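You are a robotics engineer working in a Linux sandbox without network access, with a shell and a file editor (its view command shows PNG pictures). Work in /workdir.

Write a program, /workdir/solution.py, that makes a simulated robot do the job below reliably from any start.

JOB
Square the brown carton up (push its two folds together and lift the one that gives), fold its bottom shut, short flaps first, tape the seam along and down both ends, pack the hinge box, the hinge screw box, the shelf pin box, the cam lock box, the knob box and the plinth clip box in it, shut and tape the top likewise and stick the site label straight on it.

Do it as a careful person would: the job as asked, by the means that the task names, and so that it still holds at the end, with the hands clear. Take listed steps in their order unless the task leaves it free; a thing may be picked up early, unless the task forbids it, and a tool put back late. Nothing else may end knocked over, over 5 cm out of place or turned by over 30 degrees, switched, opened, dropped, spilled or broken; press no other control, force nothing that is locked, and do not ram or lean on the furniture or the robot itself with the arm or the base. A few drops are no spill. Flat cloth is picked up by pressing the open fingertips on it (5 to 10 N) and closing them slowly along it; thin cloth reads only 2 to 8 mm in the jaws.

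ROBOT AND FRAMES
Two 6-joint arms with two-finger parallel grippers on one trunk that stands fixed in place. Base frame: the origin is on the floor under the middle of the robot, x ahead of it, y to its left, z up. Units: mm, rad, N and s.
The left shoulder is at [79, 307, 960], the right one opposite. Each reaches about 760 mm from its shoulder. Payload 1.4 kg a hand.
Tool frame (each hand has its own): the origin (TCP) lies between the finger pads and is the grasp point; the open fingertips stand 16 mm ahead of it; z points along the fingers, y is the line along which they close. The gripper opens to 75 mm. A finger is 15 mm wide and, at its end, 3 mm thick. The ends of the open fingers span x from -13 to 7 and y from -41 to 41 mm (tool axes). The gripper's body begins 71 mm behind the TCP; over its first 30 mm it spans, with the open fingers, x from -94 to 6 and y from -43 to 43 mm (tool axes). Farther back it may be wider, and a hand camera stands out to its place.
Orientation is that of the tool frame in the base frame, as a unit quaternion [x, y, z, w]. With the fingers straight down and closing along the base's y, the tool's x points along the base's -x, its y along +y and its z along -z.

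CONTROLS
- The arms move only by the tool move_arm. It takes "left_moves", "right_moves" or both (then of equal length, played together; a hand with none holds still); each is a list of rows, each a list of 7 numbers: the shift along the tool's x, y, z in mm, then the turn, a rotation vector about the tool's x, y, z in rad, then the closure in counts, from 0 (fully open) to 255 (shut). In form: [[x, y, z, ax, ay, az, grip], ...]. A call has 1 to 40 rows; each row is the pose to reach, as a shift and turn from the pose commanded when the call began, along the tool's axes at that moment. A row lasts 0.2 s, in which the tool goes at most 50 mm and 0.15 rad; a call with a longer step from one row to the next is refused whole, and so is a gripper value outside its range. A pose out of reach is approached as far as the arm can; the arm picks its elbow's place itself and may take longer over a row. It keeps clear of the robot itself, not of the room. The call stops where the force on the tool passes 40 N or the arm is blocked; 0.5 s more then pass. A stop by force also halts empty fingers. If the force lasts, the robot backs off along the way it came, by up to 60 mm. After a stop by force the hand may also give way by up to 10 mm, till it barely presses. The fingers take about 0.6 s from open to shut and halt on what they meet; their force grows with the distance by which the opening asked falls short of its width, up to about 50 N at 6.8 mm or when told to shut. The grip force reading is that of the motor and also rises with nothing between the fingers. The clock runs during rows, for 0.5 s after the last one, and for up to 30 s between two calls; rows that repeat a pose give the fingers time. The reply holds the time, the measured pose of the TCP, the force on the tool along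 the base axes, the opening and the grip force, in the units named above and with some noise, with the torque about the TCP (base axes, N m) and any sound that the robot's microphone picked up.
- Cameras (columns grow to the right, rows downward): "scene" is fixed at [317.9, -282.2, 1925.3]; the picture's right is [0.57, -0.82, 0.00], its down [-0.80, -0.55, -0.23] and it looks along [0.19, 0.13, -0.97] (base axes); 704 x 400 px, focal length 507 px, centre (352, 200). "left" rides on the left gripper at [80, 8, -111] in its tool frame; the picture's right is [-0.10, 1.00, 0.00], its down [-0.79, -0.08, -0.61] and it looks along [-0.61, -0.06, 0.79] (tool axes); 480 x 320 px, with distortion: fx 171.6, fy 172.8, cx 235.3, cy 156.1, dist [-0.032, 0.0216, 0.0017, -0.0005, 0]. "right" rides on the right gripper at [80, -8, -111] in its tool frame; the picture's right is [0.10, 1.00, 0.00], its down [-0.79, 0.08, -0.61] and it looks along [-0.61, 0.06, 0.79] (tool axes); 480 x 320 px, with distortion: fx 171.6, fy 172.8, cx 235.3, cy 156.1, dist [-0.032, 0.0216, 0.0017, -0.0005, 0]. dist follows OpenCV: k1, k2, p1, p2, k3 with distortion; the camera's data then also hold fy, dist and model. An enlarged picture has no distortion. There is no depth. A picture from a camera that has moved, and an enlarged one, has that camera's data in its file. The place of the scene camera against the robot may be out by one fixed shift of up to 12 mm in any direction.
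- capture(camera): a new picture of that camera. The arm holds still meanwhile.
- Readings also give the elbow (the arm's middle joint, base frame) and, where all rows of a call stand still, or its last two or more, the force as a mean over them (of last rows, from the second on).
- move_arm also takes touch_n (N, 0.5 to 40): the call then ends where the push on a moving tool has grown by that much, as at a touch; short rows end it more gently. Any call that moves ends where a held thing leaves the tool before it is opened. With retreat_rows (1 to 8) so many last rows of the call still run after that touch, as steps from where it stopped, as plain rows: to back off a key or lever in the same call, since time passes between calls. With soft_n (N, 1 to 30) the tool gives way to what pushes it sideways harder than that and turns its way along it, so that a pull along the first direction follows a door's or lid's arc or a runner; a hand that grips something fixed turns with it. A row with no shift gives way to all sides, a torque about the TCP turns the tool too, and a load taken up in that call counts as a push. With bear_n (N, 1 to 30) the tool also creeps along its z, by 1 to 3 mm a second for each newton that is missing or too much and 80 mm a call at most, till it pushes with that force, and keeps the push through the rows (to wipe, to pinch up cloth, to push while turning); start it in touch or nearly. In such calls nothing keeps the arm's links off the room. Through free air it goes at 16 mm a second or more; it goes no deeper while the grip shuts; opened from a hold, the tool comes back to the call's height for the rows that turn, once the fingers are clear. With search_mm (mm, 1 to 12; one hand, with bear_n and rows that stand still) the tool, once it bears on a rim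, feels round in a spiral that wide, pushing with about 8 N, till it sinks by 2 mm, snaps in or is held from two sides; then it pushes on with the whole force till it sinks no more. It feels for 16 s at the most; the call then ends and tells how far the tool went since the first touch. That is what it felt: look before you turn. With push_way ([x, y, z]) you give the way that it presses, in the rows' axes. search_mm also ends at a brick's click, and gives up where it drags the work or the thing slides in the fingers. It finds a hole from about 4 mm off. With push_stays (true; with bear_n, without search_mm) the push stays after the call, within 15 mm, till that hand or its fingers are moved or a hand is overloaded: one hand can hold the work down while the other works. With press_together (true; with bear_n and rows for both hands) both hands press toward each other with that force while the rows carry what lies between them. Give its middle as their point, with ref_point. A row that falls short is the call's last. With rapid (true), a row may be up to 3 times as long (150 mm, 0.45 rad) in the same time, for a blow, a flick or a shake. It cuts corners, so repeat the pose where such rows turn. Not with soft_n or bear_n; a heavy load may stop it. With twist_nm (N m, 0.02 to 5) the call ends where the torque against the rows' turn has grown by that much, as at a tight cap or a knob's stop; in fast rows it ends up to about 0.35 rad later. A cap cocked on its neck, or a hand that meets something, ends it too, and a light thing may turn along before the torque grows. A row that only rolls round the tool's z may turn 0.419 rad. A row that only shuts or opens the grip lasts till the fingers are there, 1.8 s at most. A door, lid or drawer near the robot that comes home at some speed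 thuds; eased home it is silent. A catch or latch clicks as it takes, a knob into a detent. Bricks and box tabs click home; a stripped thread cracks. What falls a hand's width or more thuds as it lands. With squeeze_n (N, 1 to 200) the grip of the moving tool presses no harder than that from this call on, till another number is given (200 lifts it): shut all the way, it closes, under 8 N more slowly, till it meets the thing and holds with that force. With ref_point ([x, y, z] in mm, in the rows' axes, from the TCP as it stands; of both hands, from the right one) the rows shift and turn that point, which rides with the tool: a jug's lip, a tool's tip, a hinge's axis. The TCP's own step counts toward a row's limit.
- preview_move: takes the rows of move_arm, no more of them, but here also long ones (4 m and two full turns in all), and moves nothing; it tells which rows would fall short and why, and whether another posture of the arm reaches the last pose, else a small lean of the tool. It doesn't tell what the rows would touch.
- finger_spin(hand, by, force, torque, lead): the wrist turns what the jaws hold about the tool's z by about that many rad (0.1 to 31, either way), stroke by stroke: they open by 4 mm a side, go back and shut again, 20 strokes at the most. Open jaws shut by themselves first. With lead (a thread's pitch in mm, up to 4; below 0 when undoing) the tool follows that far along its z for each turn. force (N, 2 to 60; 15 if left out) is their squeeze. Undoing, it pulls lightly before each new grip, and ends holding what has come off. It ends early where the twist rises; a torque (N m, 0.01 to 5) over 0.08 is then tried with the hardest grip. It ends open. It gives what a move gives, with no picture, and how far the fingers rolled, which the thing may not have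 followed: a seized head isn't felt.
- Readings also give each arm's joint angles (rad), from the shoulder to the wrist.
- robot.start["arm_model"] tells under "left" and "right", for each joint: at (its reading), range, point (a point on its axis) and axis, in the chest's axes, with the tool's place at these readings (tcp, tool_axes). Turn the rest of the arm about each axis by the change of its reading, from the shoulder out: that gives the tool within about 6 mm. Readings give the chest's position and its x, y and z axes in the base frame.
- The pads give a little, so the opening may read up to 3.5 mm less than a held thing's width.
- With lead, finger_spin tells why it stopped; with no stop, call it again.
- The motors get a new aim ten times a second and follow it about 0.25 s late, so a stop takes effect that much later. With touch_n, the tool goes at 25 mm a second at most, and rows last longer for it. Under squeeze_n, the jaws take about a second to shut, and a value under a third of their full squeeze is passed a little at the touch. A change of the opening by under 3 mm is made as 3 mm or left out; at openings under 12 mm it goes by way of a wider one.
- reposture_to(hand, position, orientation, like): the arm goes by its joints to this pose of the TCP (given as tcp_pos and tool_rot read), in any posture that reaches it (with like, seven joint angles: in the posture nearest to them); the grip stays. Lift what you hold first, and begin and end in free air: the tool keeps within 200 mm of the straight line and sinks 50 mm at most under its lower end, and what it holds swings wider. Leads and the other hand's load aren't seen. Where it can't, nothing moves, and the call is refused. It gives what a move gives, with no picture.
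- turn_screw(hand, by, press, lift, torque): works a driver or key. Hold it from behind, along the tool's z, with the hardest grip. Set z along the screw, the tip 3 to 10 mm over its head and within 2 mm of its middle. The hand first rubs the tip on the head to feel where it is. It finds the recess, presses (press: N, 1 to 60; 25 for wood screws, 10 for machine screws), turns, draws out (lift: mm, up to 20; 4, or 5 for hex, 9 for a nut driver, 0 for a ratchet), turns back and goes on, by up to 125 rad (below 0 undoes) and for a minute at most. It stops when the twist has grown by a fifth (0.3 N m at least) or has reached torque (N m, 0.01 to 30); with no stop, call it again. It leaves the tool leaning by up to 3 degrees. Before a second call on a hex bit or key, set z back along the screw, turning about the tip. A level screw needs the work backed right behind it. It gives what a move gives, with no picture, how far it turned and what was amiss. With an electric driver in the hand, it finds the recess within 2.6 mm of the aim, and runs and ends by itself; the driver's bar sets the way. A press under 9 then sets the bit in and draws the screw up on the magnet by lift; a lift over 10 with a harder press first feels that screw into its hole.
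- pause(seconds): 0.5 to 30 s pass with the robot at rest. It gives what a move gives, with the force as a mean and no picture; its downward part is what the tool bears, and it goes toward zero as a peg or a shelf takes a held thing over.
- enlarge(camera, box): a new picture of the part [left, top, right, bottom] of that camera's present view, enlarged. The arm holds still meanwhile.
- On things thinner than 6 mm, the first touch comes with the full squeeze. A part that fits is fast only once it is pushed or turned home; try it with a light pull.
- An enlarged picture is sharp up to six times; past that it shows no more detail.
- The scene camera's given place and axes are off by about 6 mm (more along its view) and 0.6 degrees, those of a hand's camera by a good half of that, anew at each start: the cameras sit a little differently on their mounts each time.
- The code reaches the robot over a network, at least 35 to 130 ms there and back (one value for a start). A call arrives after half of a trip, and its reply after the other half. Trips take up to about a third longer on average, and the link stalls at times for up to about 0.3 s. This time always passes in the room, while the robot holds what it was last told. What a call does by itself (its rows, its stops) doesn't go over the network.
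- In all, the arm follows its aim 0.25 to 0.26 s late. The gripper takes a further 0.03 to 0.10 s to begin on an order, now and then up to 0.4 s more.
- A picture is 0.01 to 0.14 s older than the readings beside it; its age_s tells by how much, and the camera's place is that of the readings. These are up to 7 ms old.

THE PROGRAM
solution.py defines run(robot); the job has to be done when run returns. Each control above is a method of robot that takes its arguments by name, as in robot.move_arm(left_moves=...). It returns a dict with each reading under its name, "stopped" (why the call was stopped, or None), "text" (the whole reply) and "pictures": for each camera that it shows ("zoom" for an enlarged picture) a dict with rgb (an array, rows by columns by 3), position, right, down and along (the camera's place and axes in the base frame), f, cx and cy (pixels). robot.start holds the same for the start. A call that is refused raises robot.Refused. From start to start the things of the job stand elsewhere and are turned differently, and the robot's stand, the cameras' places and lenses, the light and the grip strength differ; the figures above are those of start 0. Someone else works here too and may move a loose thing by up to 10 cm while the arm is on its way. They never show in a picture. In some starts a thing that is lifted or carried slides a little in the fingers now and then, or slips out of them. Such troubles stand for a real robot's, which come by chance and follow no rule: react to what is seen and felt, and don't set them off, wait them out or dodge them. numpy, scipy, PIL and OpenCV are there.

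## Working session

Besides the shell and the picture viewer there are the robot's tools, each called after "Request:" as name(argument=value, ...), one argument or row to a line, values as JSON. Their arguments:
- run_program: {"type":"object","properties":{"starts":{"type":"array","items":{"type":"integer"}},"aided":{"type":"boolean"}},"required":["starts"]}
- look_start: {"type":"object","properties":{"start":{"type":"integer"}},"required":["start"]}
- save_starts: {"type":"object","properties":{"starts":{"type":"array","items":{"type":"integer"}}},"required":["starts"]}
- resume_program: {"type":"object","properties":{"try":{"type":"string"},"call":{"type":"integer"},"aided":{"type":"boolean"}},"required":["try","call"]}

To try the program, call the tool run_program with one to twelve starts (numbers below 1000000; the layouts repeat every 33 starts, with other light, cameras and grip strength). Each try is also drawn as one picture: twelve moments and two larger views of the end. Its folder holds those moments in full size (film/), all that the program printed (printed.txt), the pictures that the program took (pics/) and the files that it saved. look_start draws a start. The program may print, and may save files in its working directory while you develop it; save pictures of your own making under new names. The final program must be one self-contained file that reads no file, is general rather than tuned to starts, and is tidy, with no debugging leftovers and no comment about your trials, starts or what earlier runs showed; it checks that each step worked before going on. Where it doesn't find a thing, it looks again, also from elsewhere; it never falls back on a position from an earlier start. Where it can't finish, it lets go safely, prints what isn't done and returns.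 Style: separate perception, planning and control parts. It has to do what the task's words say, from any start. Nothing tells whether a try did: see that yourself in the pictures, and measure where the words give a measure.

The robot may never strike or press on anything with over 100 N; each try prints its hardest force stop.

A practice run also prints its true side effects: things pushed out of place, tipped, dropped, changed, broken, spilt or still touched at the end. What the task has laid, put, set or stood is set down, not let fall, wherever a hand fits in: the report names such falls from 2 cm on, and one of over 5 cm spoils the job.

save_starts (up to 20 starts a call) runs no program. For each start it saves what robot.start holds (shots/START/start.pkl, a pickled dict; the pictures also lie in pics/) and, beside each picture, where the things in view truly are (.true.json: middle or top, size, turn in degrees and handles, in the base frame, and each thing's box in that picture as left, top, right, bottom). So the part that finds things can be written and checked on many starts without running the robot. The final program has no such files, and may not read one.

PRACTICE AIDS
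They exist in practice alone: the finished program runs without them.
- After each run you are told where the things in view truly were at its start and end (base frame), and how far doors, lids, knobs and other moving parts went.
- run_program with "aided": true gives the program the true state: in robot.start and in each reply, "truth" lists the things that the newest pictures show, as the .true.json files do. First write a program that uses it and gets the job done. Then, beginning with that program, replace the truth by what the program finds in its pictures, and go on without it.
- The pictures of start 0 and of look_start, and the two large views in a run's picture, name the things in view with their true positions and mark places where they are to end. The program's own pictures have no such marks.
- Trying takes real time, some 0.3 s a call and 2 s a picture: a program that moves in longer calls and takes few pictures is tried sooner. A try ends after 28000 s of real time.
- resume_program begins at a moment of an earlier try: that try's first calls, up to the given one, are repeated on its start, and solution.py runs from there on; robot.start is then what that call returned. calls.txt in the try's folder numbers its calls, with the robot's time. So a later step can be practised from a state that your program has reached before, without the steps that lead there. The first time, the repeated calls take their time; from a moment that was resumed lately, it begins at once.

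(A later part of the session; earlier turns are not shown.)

```bash
cd /workdir/dev; cat h_planner.py
```

```text
# ======================================================================================
# Planning: where to do what
# ======================================================================================

def ease_of_all(*manoeuvres):
    return min(manoeuvre.ease for manoeuvre in manoeuvres)


class Planner:
    """Suits the manoeuvres to the world and picks the places for them."""

    GOOD = 0.45

    def __init__(self, arms, world):
        self.arms, self.world, self.rated = arms, world, {}

    def suit(self, manoeuvre, *touched, balls=None):
        return manoeuvre.suited(self.arms, Obstacles(self.world.blocks(*touched), balls))

    def supposing(self, **things):
        """A planner for the world as it would be with these things changed."""
        planner = copy.copy(self)
        planner.world = copy.copy(self.world)
        vars(planner.world).update(things)
        return planner

    def room_round(self, balls, *touched):
        """The least distance of some balls from what stands on the table."""
        return Obstacles(self.world.blocks(*touched)[1:]).gaps(balls).min()

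    def places(self, xs, ys, yaws):
        return [Pose.flat(x, y, self.world.height, yaw) for x, y, yaw in itertools.product(xs, ys, yaws)]

    def squaring(self, *gone):
        """The anchor and the fork that open the carton where it lies, and the ease of it all."""
        carton = self.world.carton
        base = carton.base()

        @functools.cache
        def after_shift(shift):
            swept = np.vstack([carton.opened(spread * DEG, shift).balls() for spread in (75, 145)])
            room = self.room_round(swept, carton, *gone) / 12
            square = carton.opened(math.pi / 2, shift)
            strayed = square.supposed(place=square.place.moved((-10, -30, 0)))
            return room if room < 0 else min(room, self.standing_up(square).ease, self.standing_up(strayed).ease + 0.3)

        @functools.cache
        def suited(kind, shift, along):
            return self.suit(kind(base, shift=shift, along=along, spread=carton.spread / DEG), carton, *gone)

        def ease_of(option):
            found = min(after_shift(option[0]), ((base @ (option[1], 125, 0))[0] - self.world.edge - 15) / 10)
            for kind in (Anchor, Fork):
                found = found - 1 if found < 0 else min(found, suited(kind, *option).ease)
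            return found

        options = itertools.product((0, 25, 50, 75, 100), (0, -18, 18, -32, 32))
        best, found = choose(options, ease_of, lambda option: option[0] / 500 + abs(option[1]) / 300)
        return suited(Anchor, *best), suited(Fork, *best), found

    def making_room(self, good_enough):
        """Where the gun and then the flat carton have to go for the squaring; None for each that may stay."""
        carton, gun = self.world.carton, self.world.gun
        if self.squaring()[2] > good_enough:
            return None, None

        def ease_of(place):
            moved = carton.supposed(place=place)
            if place is carton.place:
                return min(self.GOOD, self.squaring(gun)[2]) / self.GOOD
            found = min(self.room_round(moved.balls(), carton, gun) / 10, (place.p[0] - self.world.edge - 95) / 10)
            found = found if found < 0 else min(found, ease_of_all(*self.sliding(place, gun)))
            found = found if found < 0 else min(found, self.supposing(carton=moved).squaring(gun)[2])
            return min(self.GOOD, found) / self.GOOD

        x, y, _ = carton.place.p
        places = self.places(x + vec(0, -35, 35, -70, 70, 100), y + vec(0, -25, -50, 25, 50),
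                             {carton.place.yaw, np.clip(carton.place.yaw, -3 * DEG, 8 * DEG)})
        place, _ = choose([carton.place, *places], ease_of,
                          lambda place: 0.1 * (place is not carton.place) + carton.place.gap(place)[0] / 500)
        later = self.supposing(carton=carton.supposed(place=place))
        blocked = later.squaring()[2] < 0.8 * min(self.GOOD, later.squaring(gun)[2])
        blocked |= place is not carton.place and Obstacles(gun.blocks()).gaps(later.world.carton.balls()).min() < 8
        return self.gun_aside(later) if blocked else None, None if place is carton.place else place

    def sliding(self, goal, *gone):
        carton = self.world.carton
        return [self.suit(Slide(carton.place, goal=goal, side=side), carton, *gone) for side in SIDES]

    def carrying_gun(self, goal):
        """The manoeuvre that lays the gun down at a goal; its ease takes in the room that the gun has there."""
        gun = self.world.gun
        balls = gun.load(goal).balls
        room = min(self.room_round(balls, gun) / 15, (balls[:, 0].min() - self.world.edge + 25) / 20)
        if room < 0:
            return GunCarry(gun.place, ease=room - 1)
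        if gun.place not in self.rated:
            self.rated[gun.place] = self.suit(GunCarry(gun.place), gun).ease
        kind = GunCarry if self.rated[gun.place] > 0.05 or abs(gun.place.yaw) < 40 * DEG else GunTurn
        carry = self.suit(kind(gun.place, goal=goal), gun)
        return carry.varied(ease=min(room, carry.ease))

    def gun_aside(self, later):
        gun = self.world.gun

        def ease_of(place):
            moved = gun.supposed(place=place)
            found = min(self.carrying_gun(place).ease, later.room_round(gun.load(place).balls, gun) / 15)
            found = found if found < 0 else min(found, later.supposing(gun=moved).squaring()[2])
            return min(self.GOOD, found) / self.GOOD

        x, y, _ = gun.place.p
        places = self.places(x + vec(0, -50, 40, -100), y - vec(30, 60, 90, 120), vec(15, 0, -15) * DEG)
        return choose(places, ease_of, lambda place: np.dot(gun.place.gap(place), (1 / 500, 0.2)))[0]

    def holding_gun(self, place):
        return self.suit(GunHold(place), self.world.gun)

    def taping(self, grasp):
        return self.suit(Stroke(self.world.carton.top(), grasp=grasp), self.world.carton)

    def steadying(self, stroke, *touched):
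        return self.suit(Steady(stroke.frame), *touched, balls=stroke.balls(self.arms["right"]) + (0, 0, 0, 10))

    def gun_parking(self):
        """Where to lay the gun so that it can be taken for taping and is out of the carton's way.

        If it can't be brought there in one go, a place on the way; None if it is as well off where it is.
        """
        world = self.world
        at_work = [world.carton.standing(self.work_place(shut, world.gun), shut) for shut in (False, True)]
        carton = Obstacles([block for each in (world.carton, *at_work) for block in each.blocks()])

        def ease_of(place, manoeuvres=(self.holding_gun, self.carrying_gun)):
            found = min(1, (carton.gaps(world.gun.load(place).balls).min() - 30) / 30)
            for manoeuvre in manoeuvres:
                found = found - 1 if found < 0 else min(found, manoeuvre(place).ease)
            return found

        def off_course(place):
            return math.dist(place.p[:2], (410, -550)) / 400

        yaws = vec(35, 45, 55, 65) * DEG
        best, found = choose(self.places(range(380, 501, 30), range(-505, -641, -15), yaws), ease_of, off_course)
        if found < 0:
            yaws = world.gun.place.yaw + vec(0, -25, 25, -50, 50) * DEG
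            best, found = choose(self.places((400, 440, 480), (-560, -600, -640), yaws),
                                 lambda place: ease_of(place, [self.carrying_gun]), off_course)
        return best if found > max(0, ease_of(world.gun.place, [self.holding_gun]) + 0.2) else None

    def gun_return(self):
        """Where to put the gun back: as it was found, or as near to that as the hand has room for."""
        home = self.world.gun.home
        places = self.places(*home.p[:2, None] + vec(0, -13, 13, -25, 25), home.yaw + vec(0, 11, -11, -21) * DEG)
        return choose(places, lambda place: min(1, self.carrying_gun(place).ease / self.GOOD),
                      lambda place: np.dot(home.gap(place), (0.01, 1)))[0]

    def handling(self, place, shut):
        """How easily the arms do their most awkward work on a carton that stands at this place."""
        key, world = (*place.p, place.yaw, shut), self.world
        if key not in self.rated:
            carton, movable = Carton().standing(place, shut), (world.carton, world.gun, *world.boxes)
            stroke = Stroke(carton.top(), grasp=GunHold(None, pitch=105).grasp())
            grasp = BoxGrasp(None, box=world.boxes[0], pitch=84, lean=0, twist=0).grasp()
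            awkward = [NearFlap(carton.crease(Carton.NEAR), start=0), FarFlap(carton.crease(Carton.FAR), start=0),
                       RightFlap(carton.crease(Carton.RIGHT)), stroke,
                       *[Stow(place, slot=Pose.flat(30, 0, 7, -math.pi / 2), grasp=grasp)] * shut]
            found = min(self.suit(manoeuvre, *movable).ease for manoeuvre in awkward)
            self.rated[key] = found if found < 0 else min(found, self.steadying(stroke, *movable).ease)
        return self.rated[key]

    def work_place(self, shut, *gone):
        """Where to stand the carton: well within reach and clear of everything, in the end also of the gun's home."""
        world = self.world
        standing = world.carton.standing(Pose(), shut).balls()
        obstacles = Obstacles(world.blocks(world.carton, *gone)[1:])
        gun_at_home = Obstacles(world.gun.supposed(place=world.gun.home).blocks())

        def ease_of(place):
            balls = placed(place, standing)
            found = min(obstacles.gaps(balls).min() / 30, gun_at_home.gaps(balls).min() / 20 if shut else 1,
                        (place.p[0] - world.edge - 90) / 20)
            return found - 2 if found < 0.2 else min(found, self.handling(place, shut))

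        places = self.places(range(425, 501, 15), range(-330, -224, 15), vec(21, 24, 27) * DEG)
        best = Pose.flat(455, -285, world.height, 24 * DEG)
        return choose(places, ease_of, lambda place: np.dot(best.gap(place), (1 / 200, 1)))[0]

    def standing_up(self, carton):
        edge = carton.place.stepped((carton.depth(), -85 * math.cos(carton.spread), 0))
        length = carton.depth() + Carton.HALF_HEIGHT + Carton.FLAP
        landing = EX * (Carton.HALF_WIDTH - (15 if carton.other_end_shut else 0))
        goal = self.work_place(carton.other_end_shut).stepped(-landing)
        return self.suit(StandUp(edge, goal=goal, length=length, landing=landing), carton)

    def dragging(self):
        """The manoeuvre that takes the standing carton to its work place; None if it is near enough."""
        carton = self.world.carton
        goal = self.work_place(carton.other_end_shut)
        shift, angle = carton.place.gap(goal)
        if shift < 14 and angle < 2.5 * DEG:
            return None
        crease, goal = (each.crease(Carton.NEAR) for each in (carton, carton.supposed(place=goal)))
        left, _, near, _ = carton.flaps / DEG
        drags = [EndDrag(crease, goal=goal, angle=near)] * int(left > 70 and not carton.taped)
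        drags += [Drag(crease, goal=goal)] * int(near < 15)
        return max((self.suit(drag, carton) for drag in drags), key=ease_of_all, default=None)

    def laying_down(self):
        """For both hands, the manoeuvre that lays the carton down with its open end toward the robot."""
        world, carton = self.world, self.world.carton
        foot = carton.place.stepped((Carton.HALF_WIDTH, 0, 0))

        @functools.cache
        def suited(goal, side):
            return self.suit(LayDown(foot, goal=goal, side=side), carton)

        def ease_of(goal):
            laid = carton.laid_down(goal)
            from_edge = laid.corners()[:, 0].min() - world.edge
            found = min(1, self.room_round(laid.balls(), carton) / 40, (from_edge - 5) / 20)
            for side in SIDES:
                found = found - 1 if found < 0 else min(found, suited(goal, side).ease)
            return found if found < 0 else min(found, self.standing_up(laid).ease)

        goals = self.places(range(290, 441, 25), range(-200, -291, -30), vec(5, 14) * DEG)
        best, _ = choose(goals, ease_of, lambda goal: math.dist(goal.p[:2], (365, -245)) / 400)
        return [suited(best, side) for side in SIDES]

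    def taking_box(self, box, sides=("right",), **given):
        def merit(grasp):
            return grasp.ease - (abs(grasp.pitch - 84) / 4 + abs(grasp.twist)) / 100

        options = [self.suit(BoxGrasp(end, box=box, side=side, **given), box) for side in sides for end in box.ends()]
        return max(options, key=merit)

    def fetching(self, box, pitch):
        """The grasps that bring a box into the right hand at this pitch: that one alone, or by way of another place."""
        direct = self.taking_box(box, pitch=pitch, twist=0)
        if direct.ease > self.GOOD:
            return [direct]
        first = self.taking_box(box, SIDES)

        def laying(goal):
            return self.suit(first.varied(frame=goal, twist=0), box)

        def ease_of(goal):
            found = min(1, self.room_round(box.load(goal).balls, box) / 30, (goal.p[0] - self.world.edge - 45) / 15)
            found = found - 2 if found < 0 else min(found, laying(goal).ease)
            moved = box.supposed(place=goal)
            return found - 1 if found < 0 else min(found, self.taking_box(moved, pitch=pitch, twist=0).ease)

        yaws = vec(0, -25, 25, -55, 55, -85, 85) * DEG
        goals = self.places(range(270, 541, 30), range(-90, 211, 30), yaws) + self.places(*box.place.p[:2, None], yaws)
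        goal, found = choose(goals, ease_of, lambda goal: math.dist(goal.p[:2], (380, 0)) / 500 + abs(goal.yaw) / 10)
        return [direct] if direct.ease > min(first.ease, found) else [first, laying(goal).varied(ease=found)]

    def nudging(self, box):
        """The nudge that draws a box to where a hand has room to take it."""
        tightest = min(3, self.room_round(box.load(box.place).balls, box)) - 1

        @functools.cache
        def suited(course, distance):
            start = Pose(box.place.p)
            goal = start.moved(distance * vec(cos(course), sin(course), 0))
            way = [box.place.moved((goal.p - start.p) * share) for share in np.linspace(0, 1, 7)]
            rooms = [self.room_round(box.load(place).balls, box) for place in way]
            on_table = min(goal.p[0] - self.world.edge - 30, self.world.leftmost - goal.p[1])
            found = min(1, min(rooms) - tightest, on_table / 15)
            if found < 0:
                return Nudge(start, box=box, ease=found - 2)
            nudge = max((self.suit(Nudge(start, goal=goal, box=box, side=side), box) for side in SIDES), key=ease_of_all)
            if nudge.ease > 0:
                found = min(found, self.taking_box(box.supposed(place=way[-1]), SIDES, spare=20, twist=0).ease)
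            return nudge.varied(ease=min(found, nudge.ease))

        options = itertools.product(range(0, 360, 30), (35, 70, 110, 160))
        return suited(*choose(options, lambda option: min(1, suited(*option).ease / 0.7),
                              lambda option: option[1] / 300)[0])

    def sweeping(self, box):
        """The sweep that topples a box toward where there is most room for it."""
        def rated(side, course):
            sweep = self.suit(Sweep(Pose(box.place.p), side=side, course=course), box)
            ahead = balls_at([sweep.at(along, 20).pose @ TIP for along in (50, 90)], 0.0)
            x, y = ahead[-1, :2]
            room = min(self.room_round(ahead, box), x - self.world.edge, self.world.leftmost + 40 - y)
            return sweep.varied(ease=min(3 * sweep.ease, room / 100))

        return max(itertools.starmap(rated, itertools.product(SIDES, range(0, 360, 30))), key=ease_of_all)

    def next_box(self):
        """The grasps for the first of the loose boxes that the hands have room to fetch, or else a nudge for one."""
        pitch, plans = 55 if len(self.world.carton.contents) < 2 else 84, []
        for box in self.world.loose_boxes():
            if box.misses > 1 and (nudge := self.nudging(box)).ease > 0:
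                return [nudge]
            plans.append(self.fetching(box, pitch))
            if ease_of_all(*plans[-1]) > self.GOOD:
                return plans[-1]
        for box in self.world.loose_boxes():
            if self.taking_box(box, SIDES).ease < self.GOOD:
                plans.append([self.nudging(box)])
        return max(plans, key=lambda plan: ease_of_all(*plan))

    def slot(self, box):
        """Where the next box goes in the carton: two rows from the right wall on, then on top of these.

        The left end stays empty, so that its flap can be bent far enough in.
        """
        contents = self.world.carton.contents
        row, side = contents[len(contents) % 2::2], 1 if len(contents) % 2 else -1
        if len(row) < 2:
            y, z = sum(each.length + 9 for each in row) + box.length / 2 - 111, 7
        else:
            y, z = -14, 6 + max(each.height for each in row)
        return Pose.flat(side * (box.width / 2 + 4.5), y, z, -math.pi / 2)

    def stowing(self, grasp):
        carton = self.world.carton
        return self.suit(Stow(carton.place, slot=self.slot(grasp.box), grasp=grasp.grasp()), carton)

    def labelling(self):
        """How to take the label, and how to lay it along the seam on the near half of the carton's top."""
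        world = self.world
        close_work = self.supposing(carton=world.carton.supposed(place=world.carton.place.moved(-6 * EZ)))

        @functools.cache
        def suited(side, twist, roll, way):
            place = world.carton.top() @ Pose.flat(-37, 0, 2 - Label.HEIGHT, way * DEG)
            hold = dict(side=side, twist=twist, roll=roll)
            grasp = self.suit(LabelGrasp(world.label.place, **hold), world.label)
            return grasp, close_work.suit(LabelLaying(place, **hold))

        options = [("left", 0, 90, -90), ("left", 0, -90, -90), ("left", -15, 90, -90), ("left", -30, 90, -90),
                   ("right", -45, 90, 90), ("right", -60, 90, 90), ("right", -30, 90, 90), ("right", 0, -90, -90)]
        best, _ = choose(options, lambda option: ease_of_all(*suited(*option)),
                         lambda option: 0.04 * options.index(option))
        return suited(*best)

    def dabbing(self):
        label, carton = self.world.label, self.world.carton
        return self.suit(Dab(Pose.flat(*label.place.p[:2], carton.top().p[2] + 2, carton.place.yaw)), carton)
```

```bash
cd /workdir/dev; sed -n 1,140p g_moves.py; grep -n "^class" g_moves.py
```

```text
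# ======================================================================================
# Planning: the manoeuvres (their angles are in degrees)
# ======================================================================================

def sin(degrees):
    return math.sin(degrees * DEG)


def cos(degrees):
    return math.cos(degrees * DEG)


def tilted(point, axis, degrees):
    return Pose(point, turn(axis, degrees * DEG))


class Manoeuvre:
    """The steps of one hand in a frame. Its choices, each listed best first, are made to suit the room."""

    side, choices = "right", {}

    def __init__(self, frame, **given):
        self.frame, self.ease = frame, 0.0
        vars(self).update(given)

    def varied(self, **changes):
        return type(self)(**{**vars(self), **changes})

    def step(self, pose, opening, force=NO_FORCE, part=TIP):
        return Step(self.frame @ pose, opening, self.frame.R @ force, part)

    def load(self):
        return Load()

    def outline(self):
        """Enough of its steps to judge the room that it needs; the first is where it begins."""
        raise NotImplementedError

    def reaches(self):
        """More steps that have to be within reach."""
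        return []

    def balls(self, arm):
        """Balls that cover the arm all through its outline."""
        load = self.load().balls
        return np.vstack([arm_balls(arm, arm.joints(step.pose), np.vstack([hand_balls(step.opening), load]))
                          for step in self.outline()])

    def suited(self, arms, obstacles):
        """The same manoeuvre with its open choices made and its ease rated."""
        free = {name: values for name, values in self.choices.items() if name not in vars(self)}

        def variant(ranks):
            return self.varied(**{name: free[name][rank] for name, rank in zip(free, ranks)})

        def ease_of(ranks):
            trial = variant(ranks)
            arm = arms[trial.side]
            return min([ease(arm, trial.outline(), obstacles, trial.load()),
                        *(arm.room(step.pose) / (12 * DEG) for step in trial.reaches())])

        options = itertools.product(*(range(len(values)) for values in free.values()))
        best, found = choose(options, ease_of, lambda ranks: 0.06 * sum(ranks))
        return variant(best).varied(ease=found)


class Glance(Manoeuvre):
    """A hand's camera looks at the origin of the frame from that hand's side of the table."""

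    choices = dict(distance=(400, 480, 320, 560), slope=(40, 28, 52, 18), bearing=(65, 45, 85, 25, 105),
                   roll=(90, 0, 180))

    def outline(self):
        bearing = -self.bearing if self.side == "left" else self.bearing
        camera = facing((0, 0, 0), bearing, self.slope, self.roll).stepped((0, 0, -self.distance))
        return [self.step(camera @ self.camera.inv(), OPEN)]


class Slide(Manoeuvre):
    """A fingertip on the flat carton that takes it to a goal, together with one of the other hand."""

    choices = dict(pitch=(80, 70, 60, 48, 38), lean=(10, 20), along=(0, -40, -80), heading=(0, -30, -60))

    def spot(self, sign):
        return vec(self.along, 160 * sign, 10)

    def at(self, share, up, down=0.0, drag=0.0):
        sign = 1 if self.side == "left" else -1
        frame = self.frame.toward(self.goal, share)
        pose = facing(self.spot(sign) + EZ * up, self.heading, self.pitch, 0, -self.lean * sign, TIP_CORNER)
        way = self.goal @ pose.p - self.frame @ pose.p
        return Step(frame @ pose, SHUT, way * drag / (1 + np.linalg.norm(way)) - EZ * down, TIP_CORNER)

    def outline(self):
        return [self.at(0, 50), self.at(0, 0, 6), self.at(0.5, 0), self.at(1, 0, 6), self.at(1, 50)]


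class Nudge(Slide):
    """One fingertip alone does the same with a box, from behind its middle so that it doesn't tip."""

    choices = dict(pitch=(80, 65, 50, 36), lean=(0, 25, -25), heading=(0, -35, 35, -70, 70))

    def spot(self, sign):
        way = self.frame.inv() @ self.goal.p
        return EZ * self.box.height - 6 * way / np.linalg.norm(way)


class Anchor(Manoeuvre):
    """The shut left hand on the table beside the left fold; later it shifts the carton and leans clear of it."""

    side, choices = "left", dict(pitch=(85, 75, 65, 55), lean=(22, 32, 42))

    def at(self, out, up, push=0.0, down=0.0, shifted=0.0, clear=0.0):
        clear = max(clear, np.interp(self.spread, (70, 100), (0, 1)))
        point = (self.along, 125 + out - self.shift * shifted, up)
        pose = facing(point, 0, self.pitch, 0, -self.lean - (45 - self.lean) * clear, TIP_CORNER)
        return self.step(pose, SHUT, vec(0, -push, -down), TIP_CORNER)

    def landing(self):
        return [self.at(5, 10), self.at(4, 4), self.at(0, 3), self.at(0, 0, down=8)]

    def shifting(self):
        return [self.at(0, 0, 2, 2), self.at(-2, 12, 3), self.at(-2, 12, 3, 0, 0.8, 0.3), self.at(-2, 12, 3, 0, 1, 1),
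                self.at(0, 0, 2, 5, 1, 1)]

    def leaving(self):
        return [self.at(out, up, shifted=1, clear=1) for out, up in ((0, 0), (8, 20), (60, 75), (150, 130))]

    def outline(self):
        return [self.at(10, 50), self.at(5, 8), self.at(0, 8, shifted=1, clear=1), *self.leaving()[1:]]

    def reaches(self):
        return self.landing() + self.shifting()


class Fork(Manoeuvre):
    """The open right hand on the right fold: one pad pushes it, and the other finger keeps the top wall down."""

19:class Manoeuvre:
69:class Glance(Manoeuvre):
81:class Slide(Manoeuvre):
100:class Nudge(Slide):
110:class Anchor(Manoeuvre):
138:class Fork(Manoeuvre):
176:class StandUp(Manoeuvre):
218:class Drag(Manoeuvre):
234:class EndDrag(Drag):
240:class RightFlap(Manoeuvre):
271:class LeftFlap(Manoeuvre):
298:class Straddle(Manoeuvre):
326:class HoldDown(Manoeuvre):
339:class FarFlap(Manoeuvre):
357:class NearFlap(FarFlap):
364:class Clasp(Manoeuvre):
378:class Press(Manoeuvre):
390:class Steady(Manoeuvre):
412:class Stroke(Manoeuvre):
442:class LayDown(Manoeuvre):
469:class Grasp(Manoeuvre):
485:class GunCarry(Grasp):
506:class GunTurn(GunCarry):
515:class GunHold(Grasp):
524:class BoxGrasp(Grasp):
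538:class Sweep(Manoeuvre):
550:class Stow(Manoeuvre):
571:class LabelGrasp(Grasp):
591:class LabelLaying(LabelGrasp):
616:class Dab(Manoeuvre):
```

```bash
cd /workdir; grep -n "cp_13\|step" runs/102_start25/log.txt | head -30; awk '/cp_13|STEP 13|step 13/{f=1} f' runs/102_start25/log.txt | cut -c1-220 | head -90
```

```text
(no output)
```

```bash
cd /workdir; grep -n "^--\|^==\|^##" runs/102_start25/log.txt | head -30; wc -l runs/102_start25/log.txt; grep -n -i "nudge" runs/102_start25/log.txt | head; sed -n 140,240p dev/g_moves.py; sed -n 442,572p dev/g_moves.py
```

```text
8:== checkpoint 01 call 63 t102 -> square
23:== checkpoint 02 call 107 t190 -> stand_up
29:== checkpoint 03 call 119 t212 -> park_gun
34:== checkpoint 04 call 131 t229 -> straighten
35:== checkpoint 05 call 132 t230 -> bend_short_flaps
49:== checkpoint 06 call 155 t273 -> tuck_left_flap
58:== checkpoint 07 call 169 t293 -> crease_far_flap
65:== checkpoint 08 call 185 t318 -> seal
129:== checkpoint 09 call 266 t438 -> retrieve_gun
130:== checkpoint 10 call 267 t439 -> lay_down
142:== checkpoint 11 call 287 t470 -> stand_up
154:== checkpoint 12 call 317 t508 -> straighten
159:== checkpoint 13 call 330 t521 -> pack
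306 runs/102_start25/log.txt
229:plan Nudge(36 0 0) 0.98
234:plan Nudge(36 0 0) 0.98
239:plan Nudge(36 0 0) 0.98
244:plan Nudge(36 0 0) 0.98
249:plan Nudge(36 0 0) 0.98
254:plan Nudge(36 0 0) 0.98
259:plan Nudge(36 0 0) 0.98
264:plan Nudge(36 0 0) 0.98
269:plan Nudge(36 0 0) 0.98
274:plan Nudge(36 0 0) 0.98

    choices = dict(pitch=(88, 80, 72, 64, 56))
    LEAN = 14.0
    PAD_END = vec(7, -OPEN / 2, 16)
    drop = FULL_DROP = OPEN * sin(LEAN)

    @staticmethod
    def force(spread):
        """Sideways and upward: the push toward the other fold that bends the walls at this angle."""
        torque = np.interp(spread, (30, 45), (560, 450))
        return vec(240 + 170 * cos(spread), -170 * sin(spread)) * torque / (170 * 240 * sin(spread))

    def at(self, y, z, push=0.0, lift=0.0):
        pose = facing((self.along - 7, y, z), 0, self.pitch, 0, self.LEAN, self.PAD_END)
        return self.step(pose, OPEN, vec(0, push, lift), self.PAD_END)

    def on(self, spread, effort=1.0, shifted=0.0, off=0.0, down=0.0):
        push, lift = self.force(spread) * effort
        y = -123 - 170 * cos(spread) + self.drop * min(sin(self.LEAN), cos(spread) / sin(spread)) - self.shift * shifted
        return self.at(y - min(off, 15), 6 + 170 * sin(spread) - self.drop + off, push, lift - down)

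    def seated(self, tool, spread):
        """The same manoeuvre for a fingertip that has come to sit this far below the fold."""
        height = (self.frame.inv() @ tool @ self.PAD_END)[2]
        return self.varied(drop=np.clip(6 + 170 * sin(spread) - height, 0, self.FULL_DROP))

    def entry(self):
        if self.spread < Carton.STILL_FLAT / DEG:
            return [self.at(-306, 60), self.at(-306, 8)]
        return [self.on(self.spread, 0, off=off) for off in (50, 8)]

    def outline(self):
        return [*self.entry(), self.on(max(self.spread, 45)), self.on(75), self.on(75, shifted=1),
                self.on(145, shifted=1), self.on(85, 0, 1, 50)]


class StandUp(Manoeuvre):
    """Hooks the lying carton's upper flap, pinches it, carries the carton to a goal and tips it onto its far end.

    The frame and the goal lie on the edge that it tips over.
    """

    choices = dict(hook=(30, 35, 40, 45), hang=(80, 75, 70, 65), roll=(90, -90))

    def at(self, share, tilt, pitch, opening, slack=0.0, up=0.0, back=0.0):
        edge = self.frame.toward(self.goal, share).moved(EZ * up)
        flap_end = edge @ tilted((0, 0, 0), EY, tilt) @ tilted((-self.length, 0, 174), EY, pitch - tilt)
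        return Step(flap_end @ facing((22 - back, 0, slack), 0, 0, self.roll), opening)

    def entry(self):
        return [self.at(0, 0, self.hook, 70, slack, back=back) for slack, back in ((-8, 28), (22, 0))]

    def raised(self):
        """The tilt at which the flap is pinched: well before the carton would topple by itself."""
        return min(self.hook, self.length / 6.6)

    def hooking(self):
        return [self.at(0, self.raised() * share, self.hook, opening, slack)
                for share, opening, slack in ((0.33, 56, 24), (0.66, 42, 18), (1, 26, 10))]

    def pinch(self):
        return self.at(0, self.raised(), self.hook, SHUT)

    def carrying(self):
        tilts = {share: self.hook + (self.hang - self.hook) * share for share in (0.1, 0.25, 0.5, 0.75, 1)}
        return [self.at(share, tilt, tilt, SHUT, up=16) for share, tilt in tilts.items()]

    def tipping(self):
        rows = *[(self.hang, SHUT)] * 3, *[(self.hang, 24)] * 4, (82, 36), (85, 50)
        return [self.at(1, tilt, self.hang, opening) for tilt, opening in rows]

    def leaving(self):
        return self.at(1, 85, self.hang, 50, back=60)

    def outline(self):
        return [*self.entry(), self.pinch(), *self.carrying()[2::2], self.tipping()[-1], self.leaving()]


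class Drag(Manoeuvre):
    """The right hand pinches the upright near flap from above and draws the carton to a goal.

    Both frames lie on the crease.
    """

    choices, along, angle = dict(pitch=(90, 75, 60, 50)), 0.0, 0.0

    def at(self, share, back, opening):
        pose = tilted((0, 0, 0), EY, self.angle) @ facing((0, self.along, 64), -90, self.pitch, part=EZ * back)
        return Step(self.frame.toward(self.goal, share) @ pose, opening)

    def outline(self):
        return [self.at(0, 55, 45), self.at(0, 0, 45), self.at(1, 0, 45), self.at(1, 55, 45)]


class EndDrag(Drag):
    """The same with the left hand at the end of the flap, bent by any angle; the left flap has to be down."""

    side, choices, along = "left", dict(pitch=(5, 12, 20)), 103.0


class RightFlap(Manoeuvre):
class LayDown(Manoeuvre):
    """A fingertip on an end wall: with one of the other hand it lifts the carton, lets it swing and lays it down.

    The frame and the goal lie on the far edge of the carton's foot.
    """

    choices = dict(pitch=(70, 60, 50, 40), last_pitch=(70, 60, 50, 40), lean=(42, 47))
    PIVOT = vec(-152, 0, 157)

    def at(self, share, tilt, height=None, off=0.0, push=0.0, lift=0.0):
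        sign, frame = 1 if self.side == "left" else -1, self.frame.toward(self.goal, share)
        x, _, z = turn(EY, tilt * DEG) @ self.PIVOT
        pitch, corner = self.pitch + (self.last_pitch - self.pitch) * share, vec(7, sign * OPEN / 2, 16)
        pose = facing((x, (124 + off) * sign, height or z), 0, pitch, 0, -sign * self.lean, corner)
        return Step(frame @ pose, OPEN, frame.R @ (0, -sign * push, lift), corner)

    def lifting(self, push):
        return [self.at(*row, push=push, lift=0.6) for row in ((0.1, 15), (0.4, 25, 222), (0.7, 38, 230), (1, 52, 232))]

    def lowering(self, push):
        return [self.at(1, tilt, push=push) for tilt in (56, 70, 80, 90)] + [self.at(1, 90, push=push, lift=-1)]

    def outline(self):
        return [self.at(0, 0, off=35), self.at(0, 0, push=6), *self.lifting(6)[1::2], self.at(1, 90, push=6),
                self.at(1, 90, off=40)]


class Grasp(Manoeuvre):
    """Takes a thing from its place, which is the frame, or sets it down there."""

    rise, squeeze = 70.0, 200.0

    def grasp(self):
        """The tool's pose in the frame of the thing's place."""
        raise NotImplementedError

    def at(self, up, opening):
        return Step((self.frame @ self.grasp()).moved(EZ * up), opening)

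    def outline(self):
        return [self.at(up, self.opening) for up in (self.rise, 0)]


class GunCarry(Grasp):
    """By the handle from behind, to lay the gun down at a goal; if need be twisted, so that the gun turns to fit."""

    choices = dict(pitch=(75, 65, 55, 48, 42), twist=(0, -8, -16, -24, -32, -40, -52, 25, 50))
    rise, goal = 55.0, None

    @property
    def opening(self):
        return min(OPEN, 55 + abs(self.twist) / 2)

    def grasp(self):
        along = np.interp(self.pitch, (55, 75), (-54, -62))
        return facing((along, Gun.HANDLE_Y, Gun.MIDDLE_HEIGHT), self.twist, self.pitch)

    def laying(self):
        return self.varied(frame=self.goal, twist=0)

    def outline(self):
        return Grasp.outline(self) + (Grasp.outline(self.laying()) if self.goal else [])


class GunTurn(GunCarry):
    """The same from over the roll, for a gun whose handle points away from the robot."""

    choices = dict(pitch=(85, 75, 65, 55, 47), along=(-85, -115), twist=(0, 16, 32, -16, 52, -40))

    def grasp(self):
        return facing((self.along, Gun.HANDLE_Y, Gun.MIDDLE_HEIGHT), 180 + self.twist, self.pitch)


class GunHold(Grasp):
    """By the handle with the hand turned round, as taping needs it."""

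    choices, opening = dict(pitch=(105, 112)), 55.0

    def grasp(self):
        return facing((-45, Gun.HANDLE_Y, Gun.MIDDLE_HEIGHT), 180, self.pitch)


class BoxGrasp(Grasp):
    """By the upper part of a box's long sides; if need be twisted, so that the box turns to fit."""

    choices = dict(pitch=(84, 72, 96, 60, 108, 48, 39), spare=(20, 12), twist=(0, 20, -20))
    squeeze = 16.0

    @property
    def opening(self):
        return min(OPEN, self.box.width + self.spare + 0.6 * abs(self.twist))

    def grasp(self):
        return facing(((self.pitch - 90) / 3.5, 0, max(self.box.height - 9, 24)), self.twist, self.pitch)


class Sweep(Manoeuvre):
    """The fingertips pass over the origin of the frame just above boxes that lie flat, and topple one that doesn't."""

    choices = dict(pitch=(80, 65, 50, 95))

    def at(self, along, up):
        return self.step(facing((along * cos(self.course), along * sin(self.course), up), 0, self.pitch, part=TIP), 24)

    def outline(self):
        return [self.at(*row) for row in ((-65, 110), (-65, 47), (0, 47), (50, 47), (50, 110))]


class Stow(Manoeuvre):
    """Lowers a held box to its slot in the carton, whose place is the frame.

    In the far row the box is set down on its near edge, which keeps the wrist clear of the far flap.
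    """

    choices = dict(tilt=(0, 7, 14, 21))

    def at(self, up, opening):
        x, _, z = self.slot.p
        slot = self.slot.swung(vec(4.5, 0, z), EY, -np.interp(z, (7, 40), (12, 3)) * DEG * (x > 0))
        return self.step(slot.moved(EZ * up) @ self.grasp, opening)

    def above(self, opening):
        place = Pose((-5, 0.7 * self.slot.p[1], 212), turn(EY, -self.tilt * DEG) @ self.slot.R)
        return self.step(place @ self.grasp, opening)

    def outline(self):
        return [self.above(SHUT), self.at(45, SHUT), self.at(0, SHUT)]


class LabelGrasp(Grasp):
    """By the faces of the label's free end, which the fingers bend up by the pitch."""
```

```bash
cd /workdir/dev; cat m_rig.py b_arm.py
```

```text
# ======================================================================================
# Control: the robot's calls in terms of real poses in the base frame
# ======================================================================================

# A row of a call: the real pose aimed at, the opening, and the pose that the robot is told for it.
Row = collections.namedtuple("Row", "aim opening told")


class Hand:
    """What one hand was told and what it reads."""

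    def __init__(self, side):
        self.side, self.arm = side, Arm(side)
        self.read = self.told = self.aim = self.gap = None
        self.opening, self.in_step = OPEN, False
        self.set_free()

    def set_free(self):
        self.thing, self.grasp, self.load, self.busy = None, None, Load(), False

    def take(self, thing, grasp):
        self.thing, self.grasp, self.load, self.busy = thing, grasp, thing.load(grasp.grasp().inv()), True

    def lose_aim(self, read):
        self.told, self.aim, self.in_step = read, self.arm.real(read), False

    def holds(self, thing):
        return abs(self.gap - thing.width) < 9

    def place_of_load(self, height):
        """The place at this height straight under what the hand carries."""
        pose = self.at @ self.grasp.grasp().inv()
        return Pose.flat(*pose.p[:2], height, pose.yaw)

    @property
    def at(self):
        return self.arm.real(self.read)

    def push(self, part=TIP):
        """The force that a part of the hand exerts, judged by how far the soft arm is held off its aim."""
        return self.arm.push(self.read, self.told, part, self.load)

    def shape(self):
        """Balls that cover the hand and its load, in the tool frame."""
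        return np.vstack([hand_balls(self.gap), self.load.balls])

    def balls(self):
        return arm_balls(self.arm, self.arm.joints(self.read) + self.arm.offsets, self.shape())


class Rig:
    """Turns paths of the hands into the robot's calls."""

    ROW_TIME, LONGEST_ROW = 0.2, (48.0, 0.144)

    def __init__(self, robot):
        self.robot, self.heard = robot, []
        self.hands = {side: Hand(side) for side in SIDES}
        self.left, self.right = self.hands.values()
        self.note(robot.start)
        for hand in self.hands.values():
            hand.told = hand.aim = hand.read

    def note(self, reply):
        for side, hand in self.hands.items():
            hand.read = Pose(reply[side + "_tcp_pos"], Rotation.from_quat(reply[side + "_tool_rot"]).as_matrix())
            hand.gap = reply[side + "_finger_gap"]
        for sounds in re.findall("heard: (.*)", reply["text"]):
            self.heard += sounds.split(", ")
        return reply

    def move(self, speed=200.0, spin=0.6, settle=0, left=None, right=None, **options):
        """Go through waypoints, each a step, a pose or an opening."""
        paths = {hand: self._waypoints(hand, path)
                 for hand, path in ((self.left, left), (self.right, right)) if path is not None}
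        rows = self._rows(paths, speed, spin)
        for hand in rows:
            rows[hand] += rows[hand][-1:] * settle
            allowed = min(-0.03, hand.arm.room(hand.aim) - 0.01)
            if any(hand.arm.room(pose) < max(allowed, -0.5) for pose, _ in rows[hand]):
                raise Trouble(f"the {hand.side} hand cannot reach that far")
            rows[hand] = [Row(aim, opening, hand.arm.reading(aim)) for aim, opening in rows[hand]]
        while any(rows.values()):
            rows = self._shortened(rows)
            count = min(self._rows_in_one_call(hand, rows[hand]) for hand in rows)
            done = self._play({hand: rows[hand][:count] for hand in rows}, options)
            rows = {hand: rows[hand][done:] for hand in rows}

    @staticmethod
    def _waypoints(hand, path):
        points = [(hand.aim, hand.opening)]
        for goal in path if isinstance(path, list) else [path]:
            aim, opening = points[-1]
            if isinstance(goal, (Pose, Step)):
                step = Step(goal) if isinstance(goal, Pose) else goal
                aim, goal = hand.arm.aim(step, hand.load), step.opening
            points.append((aim, opening if goal is None else goal))
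        return points

    def _rows(self, paths, speed, spin):
        """Cut the hands' paths into rows of equal time, keeping the hands in step."""
        count = max(map(len, paths.values()))
        paths = {hand: path + path[-1:] * (count - len(path)) for hand, path in paths.items()}
        times = [0.0]
        for k in range(1, count):
            gaps = np.array([path[k - 1][0].gap(path[k][0]) for path in paths.values()])
            needed = (gaps / (speed, spin)).max() / self.ROW_TIME
            times.append(times[-1] + (needed if needed > 1e-6 else 1.0))
        rows = {hand: [] for hand in paths}
        for place in np.interp(np.linspace(0, times[-1], math.ceil(times[-1]) + 1)[1:], times, range(count)):
            k = max(1, math.ceil(place - 1e-9))
            for hand, path in paths.items():
                rows[hand].append((path[k - 1][0].toward(path[k][0], place - k + 1), path[k][1]))
        return rows

    @staticmethod
    def _shortened(rows):
        """Cut rows that are too long into parts, such as the first one after a stop."""
        pairs = {hand: list(zip([Row(hand.aim, hand.opening, hand.told), *steps], steps))
                 for hand, steps in rows.items()}
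        gaps = np.array([[a.told.gap(b.told) for a, b in each] for each in pairs.values()])
        counts = 1 + (gaps / Rig.LONGEST_ROW).max(axis=(0, 2)).astype(int)
        return {hand: [Row(a.aim.toward(b.aim, share), b.opening, a.told.toward(b.told, share))
                       for (a, b), count in zip(each, counts) for share in np.linspace(0, 1, count + 1)[1:]]
                for hand, each in pairs.items()}

    @staticmethod
    def _rows_in_one_call(hand, rows):
        for count, row in enumerate(rows[:40]):
            if hand.aim.gap(row.aim)[1] > 2.0:
                return count
        return min(40, len(rows))

    def _play(self, rows, options):
        """One call; returns the number of rows that it did."""
        moves = {}
        for hand, steps in rows.items():
            shifts = [hand.told.inv() @ row.told for row in steps]
            moves[hand.side + "_moves"] = [[*shift.p.tolist(), *rotvec(shift.R).tolist(), self._closure(row.opening)]
                                           for shift, row in zip(shifts, steps)]
        resting = {hand: hand.read for hand in self.hands.values() if hand not in rows}
        try:
            reply = self.note(self.robot.move_arm(**moves, **options))
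        except self.robot.Refused as refusal:
            raise Trouble(f"a move was refused: {refusal}") from refusal
        news = " ".join(line for line in reply["text"].split("\n") if re.search("^stopped in|out of reach", line))
        last_row = re.search(r"row (\d+)", news)
        done = min(int(last_row[1]) if last_row else math.inf, *map(len, rows.values()))
        for hand, steps in rows.items():
            hand.aim, hand.opening, hand.told = steps[done - 1]
        if reply["stopped"] or news:
            named = [self.hands[side] for side in re.findall("(left|right) hand", news)] or rows
            for hand in rows if reply["stopped"] else named:
                hand.lose_aim(hand.read)
            if reply["stopped"]:
                self._press_on(resting)
            if "left the tool" not in news or any(hand.load.weight for hand in named):
                raise Trouble(news or reply["stopped"])
        return done

    def _press_on(self, resting):
        """A stop also makes the robot aim a resting hand at where it stood; one that was pressing has to go on."""
        for hand, read in resting.items():
            aim = hand.aim
            hand.lose_aim(read)
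            if hand.busy and not hand.thing:
                self.move(100, **{hand.side: aim})

    @staticmethod
    def _closure(opening):
        return round(255 * (1 - min(max(opening / OPEN, 0), 1)))

    def travel(self, hand, step, blocks, speed=220.0):
        """Go through free air to a step, round the blocks and the other arm."""
        opening = hand.opening if step.opening is None else step.opening
        shape = hand.shape() if opening == hand.opening else np.vstack([hand.shape(), hand_balls(opening)])
        obstacles = Obstacles(blocks, self.hands[other(hand.side)].balls())
        way = plan_way(hand.arm, hand.at, step.pose, shape, obstacles, 25.0)
        if way is None:
            raise Barred(f"there is no free way for the {hand.side} hand")
        self.move(speed, **{hand.side: [Step(pose, opening) for pose in way]})
        self.get_in_step(hand)

    def stop_pushing(self, hands):
        if hands:
            with contextlib.suppress(Trouble):
                self.move(**{hand.side: hand.at for hand in hands})

    def let_go(self, hand):
        """Open the fingers if they hold something, and back off along them."""
        hand.set_free()
        opening = min(hand.gap + 20, OPEN) if hand.gap > hand.opening + 0.3 else hand.opening
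        ways = [hand.at.stepped(-EZ * back).moved(EZ * up) for back, up in ((55, 15), (55, 0), (25, 0), (0, 25))]
        with contextlib.suppress(Trouble):
            way = next((way for way in ways if hand.arm.room(way) > 0.02), hand.at)
            self.move(100, **{hand.side: [opening, opening, way]})

    def get_in_step(self, hand):
        """After a stop the robot's own aim is only roughly known; a move by the joints sets it anew."""
        if not hand.in_step:
            with contextlib.suppress(self.robot.Refused):
                self.note(self.robot.reposture_to(hand=hand.side, position=hand.told.p.tolist(),
                                                  orientation=Rotation.from_matrix(hand.told.R).as_quat().tolist()))
                hand.in_step = True


# A waypoint of a hand: its pose, its opening, and the force that a part of it exerts there.
Step = collections.namedtuple("Step", "pose opening force part", defaults=(None, NO_FORCE, TIP))

# What a hand carries, in its tool frame: balls that cover it, its weight and its centre of mass.
Load = collections.namedtuple("Load", "balls weight balance", defaults=(np.zeros((0, 4)), 0.0, TIP))


class Arm:
    """An arm's kinematics, with the errors by which the real arm differs from its readings.

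    The joints are swing, shoulder, elbow, pitch, yaw and roll. The errors are a small turn and
    shift of each joint's frame and of the camera's seat; the joints also sag and have some play.
    """

    SHOULDER_OUT, UPPER_ARM, FOREARM, FOREARM_RISE, WRIST_LINK = 20.0, 264.0, 245.0, 60.0, 74.0
    LINKS = np.array([(0, 0, 0), (SHOULDER_OUT, 0, 0), (0, 0, UPPER_ARM), (FOREARM, 0, FOREARM_RISE),
                      (WRIST_LINK, 0, 0), (0, 0, 0)])
    AXES = np.array([EZ, EY, EY, EY, EZ, EX])
    WRIST_TO_TCP = vec(44.0, 0.0, 166.3)
    TOOL = Pose.aimed((0, 0, 0), EX, -EZ).stepped(WRIST_TO_TCP)
    LOW = vec(-2.58, -1.535, 0.035, -1.535, -1.535, -2.059)
    HIGH = vec(2.58, 2.059, 3.054, 1.535, 1.535, 2.059)
    USUAL = vec(0.0, 0.2, 1.9, 0.4, 0.0, 0.0)
    STIFFNESS = vec(80, 80, 80, 10, 10, 10) * 1000.0
    SAG, PLAY = vec(0, 0.3, 0, 1.1, 0, 0) * DEG / 300, vec(0, 0.1, 0.25, 0.2, 0.25, 0.15) * DEG
    ERROR_SPREAD = np.ravel(np.repeat((DEG, 1), 3) * np.array([
        (0.3, 0.7, 0.5, 7, 3, 2), (0.1, 0.4, 0.1, 0.5, 0.5, 3), (0.1, 0.3, 0.1, 0.5, 0.5, 1),
        (0.1, 2.0, 0.1, 1.5, 0.5, 0.5), (0.2, 0.6, 2.0, 1.5, 0.5, 0.5), (2.5, 0.3, 0.8, 3, 0.5, 0.5),
        (0.25, 0.25, 0.25, 3, 2.5, 2.5)]))

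    def __init__(self, side):
        self.side = side
        self.base = vec(60, 300 if side == "left" else -300, 960)
        self.errors = np.zeros(len(self.ERROR_SPREAD))
        self.offsets = np.zeros(6)

    def set_errors(self, errors):
        self.errors = errors
        self.offsets = self.joints(self.real_chain(self.USUAL)[1]) - self.USUAL

    def joints(self, tool):
        """The joint angles of the ideal arm for a tool pose; None if it is too far."""
        wrist = tool @ -self.WRIST_TO_TCP - self.base
        swing = math.atan2(wrist[1], wrist[0])
        c, s = math.cos(swing), math.sin(swing)
        local = np.array([[c, s, 0], [-s, c, 0], [0, 0, 1]]) @ tool.R
        yaw = math.asin(max(-1.0, min(1.0, local[1, 2])))
        pitch = math.atan2(-local[2, 2], local[0, 2])
        up = vec(math.sin(pitch), 0, math.cos(pitch))
        roll = math.atan2(up @ local[:, 1], -up @ local[:, 0])
        out = math.hypot(wrist[0], wrist[1]) - self.SHOULDER_OUT - self.WRIST_LINK * math.cos(pitch)
        high = wrist[2] + self.WRIST_LINK * math.sin(pitch)
        fore, reach = math.hypot(self.FOREARM, self.FOREARM_RISE), math.hypot(out, high)
        cos_bend = (reach ** 2 - self.UPPER_ARM ** 2 - fore ** 2) / (2 * self.UPPER_ARM * fore)
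        if abs(cos_bend) >= 1:
            return None
        bend = math.acos(cos_bend)
        shoulder = math.atan2(out, high) - math.atan2(fore * math.sin(bend), self.UPPER_ARM + fore * cos_bend)
        elbow = bend + math.atan2(self.FOREARM_RISE, self.FOREARM)
        return vec(swing, shoulder, elbow, pitch - shoulder - elbow + math.pi / 2, yaw, roll)

    def room(self, tool):
        """How far (rad) the tightest joint is from its end; below zero if the pose can't be had."""
        q = self.joints(tool)
        if q is None:
            return -1.0
        read = q - self.offsets
        stretch = min(q[2], read[2]) - math.atan2(self.FOREARM_RISE, self.FOREARM) - 0.25
        return min((read - self.LOW).min(), (self.HIGH - read).min(), stretch, math.pi / 2 - 0.03 - abs(q[4]))

    def chain(self, q, errors=None):
        """The frames of the six joints, and the tool's pose."""
        frame, frames = Pose(self.base), []
        for k, angle in enumerate(q - vec(0, 0, math.pi / 2, 0, 0, 0)):
            link = Pose(self.LINKS[k], spun(self.AXES[k] * angle))
            frame = frame @ (link if errors is None else displaced(link, errors[6 * k:6 * k + 6]))
            frames.append(frame)
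        return frames, frame @ self.TOOL

    def lines(self, frames):
        """A point and the direction of each joint's axis."""
        return np.array([f.p for f in frames]), np.array([f.R @ axis for f, axis in zip(frames, self.AXES)])

    def real_chain(self, q):
        frames, tool = self.chain(q)
        points, axes = self.lines(frames)
        levers = -np.cross(axes, tool @ (-40, 0, -110) - points)[:, 2]
        return self.chain(q + self.SAG * levers + self.PLAY * np.tanh(levers / 10), self.errors)

    def real(self, read):
        """Where the tool is when it is read at this pose."""
        q = self.joints(read)
        return read if q is None else self.real_chain(q)[1]

    def reading(self, tool):
        """The pose to command so that the tool really gets to this one."""
        read = self.chain(self.joints(tool) - self.offsets)[1]
        for _ in range(2):
            read = tool @ self.real(read).inv() @ read
        return read

    def camera(self, read, told):
        """The real pose of the hand's camera, and the twist of it that each error makes."""
        frames, tool = self.real_chain(self.joints(read))
        camera = tool @ displaced(read.inv() @ told, self.errors[36:])
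        pairs = zip(frames + [camera], [Pose()] + frames[:-1] + [tool])
        return camera, np.vstack([frame_twists(Pose(frame.p, parent.R)) for frame, parent in pairs])

    def levers(self, tool, part):
        """The torque on each joint for a unit force of a part of the hand along each axis."""
        points, axes = self.lines(self.chain(self.joints(tool))[0])
        return np.cross(axes, tool @ part - points)

    def burden(self, tool, load):
        """The torque with which each joint bears a load."""
        return self.levers(tool, load.balance)[:, 2] * load.weight

    def aim(self, step, load):
        """The pose to aim at so that the soft arm, with its load, stands at the step and exerts its force."""
        q = self.joints(step.pose)
        if q is None or not (load.weight or np.any(step.force)):
            return step.pose
        torques = self.levers(step.pose, step.part) @ step.force + self.burden(step.pose, load)
        return self.chain(q + torques / self.STIFFNESS)[1]

    def push(self, tool, aim, part, load):
        """The force that a part of the hand exerts when the arm is held off its aim like this."""
        torques = (self.joints(aim) - self.joints(tool)) * self.STIFFNESS - self.burden(tool, load)
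        trust = vec(1, 1, 1, 4, 4, 4)
        return np.linalg.lstsq(self.levers(tool, part) * trust[:, None], torques * trust, rcond=None)[0]


def frame_twists(frame):
    """Unit turns about a frame's axes and unit shifts along them, as twists about the origin."""
    axes = frame.R.T
    return np.block([[axes, np.cross(frame.p, axes)], [np.zeros((3, 3)), axes]])


def displaced(frame, error):
    """A frame turned about its origin and shifted by six small values along its parent's axes."""
    return Pose(frame.p + error[3:], spun(error[:3]) @ frame.R)
```

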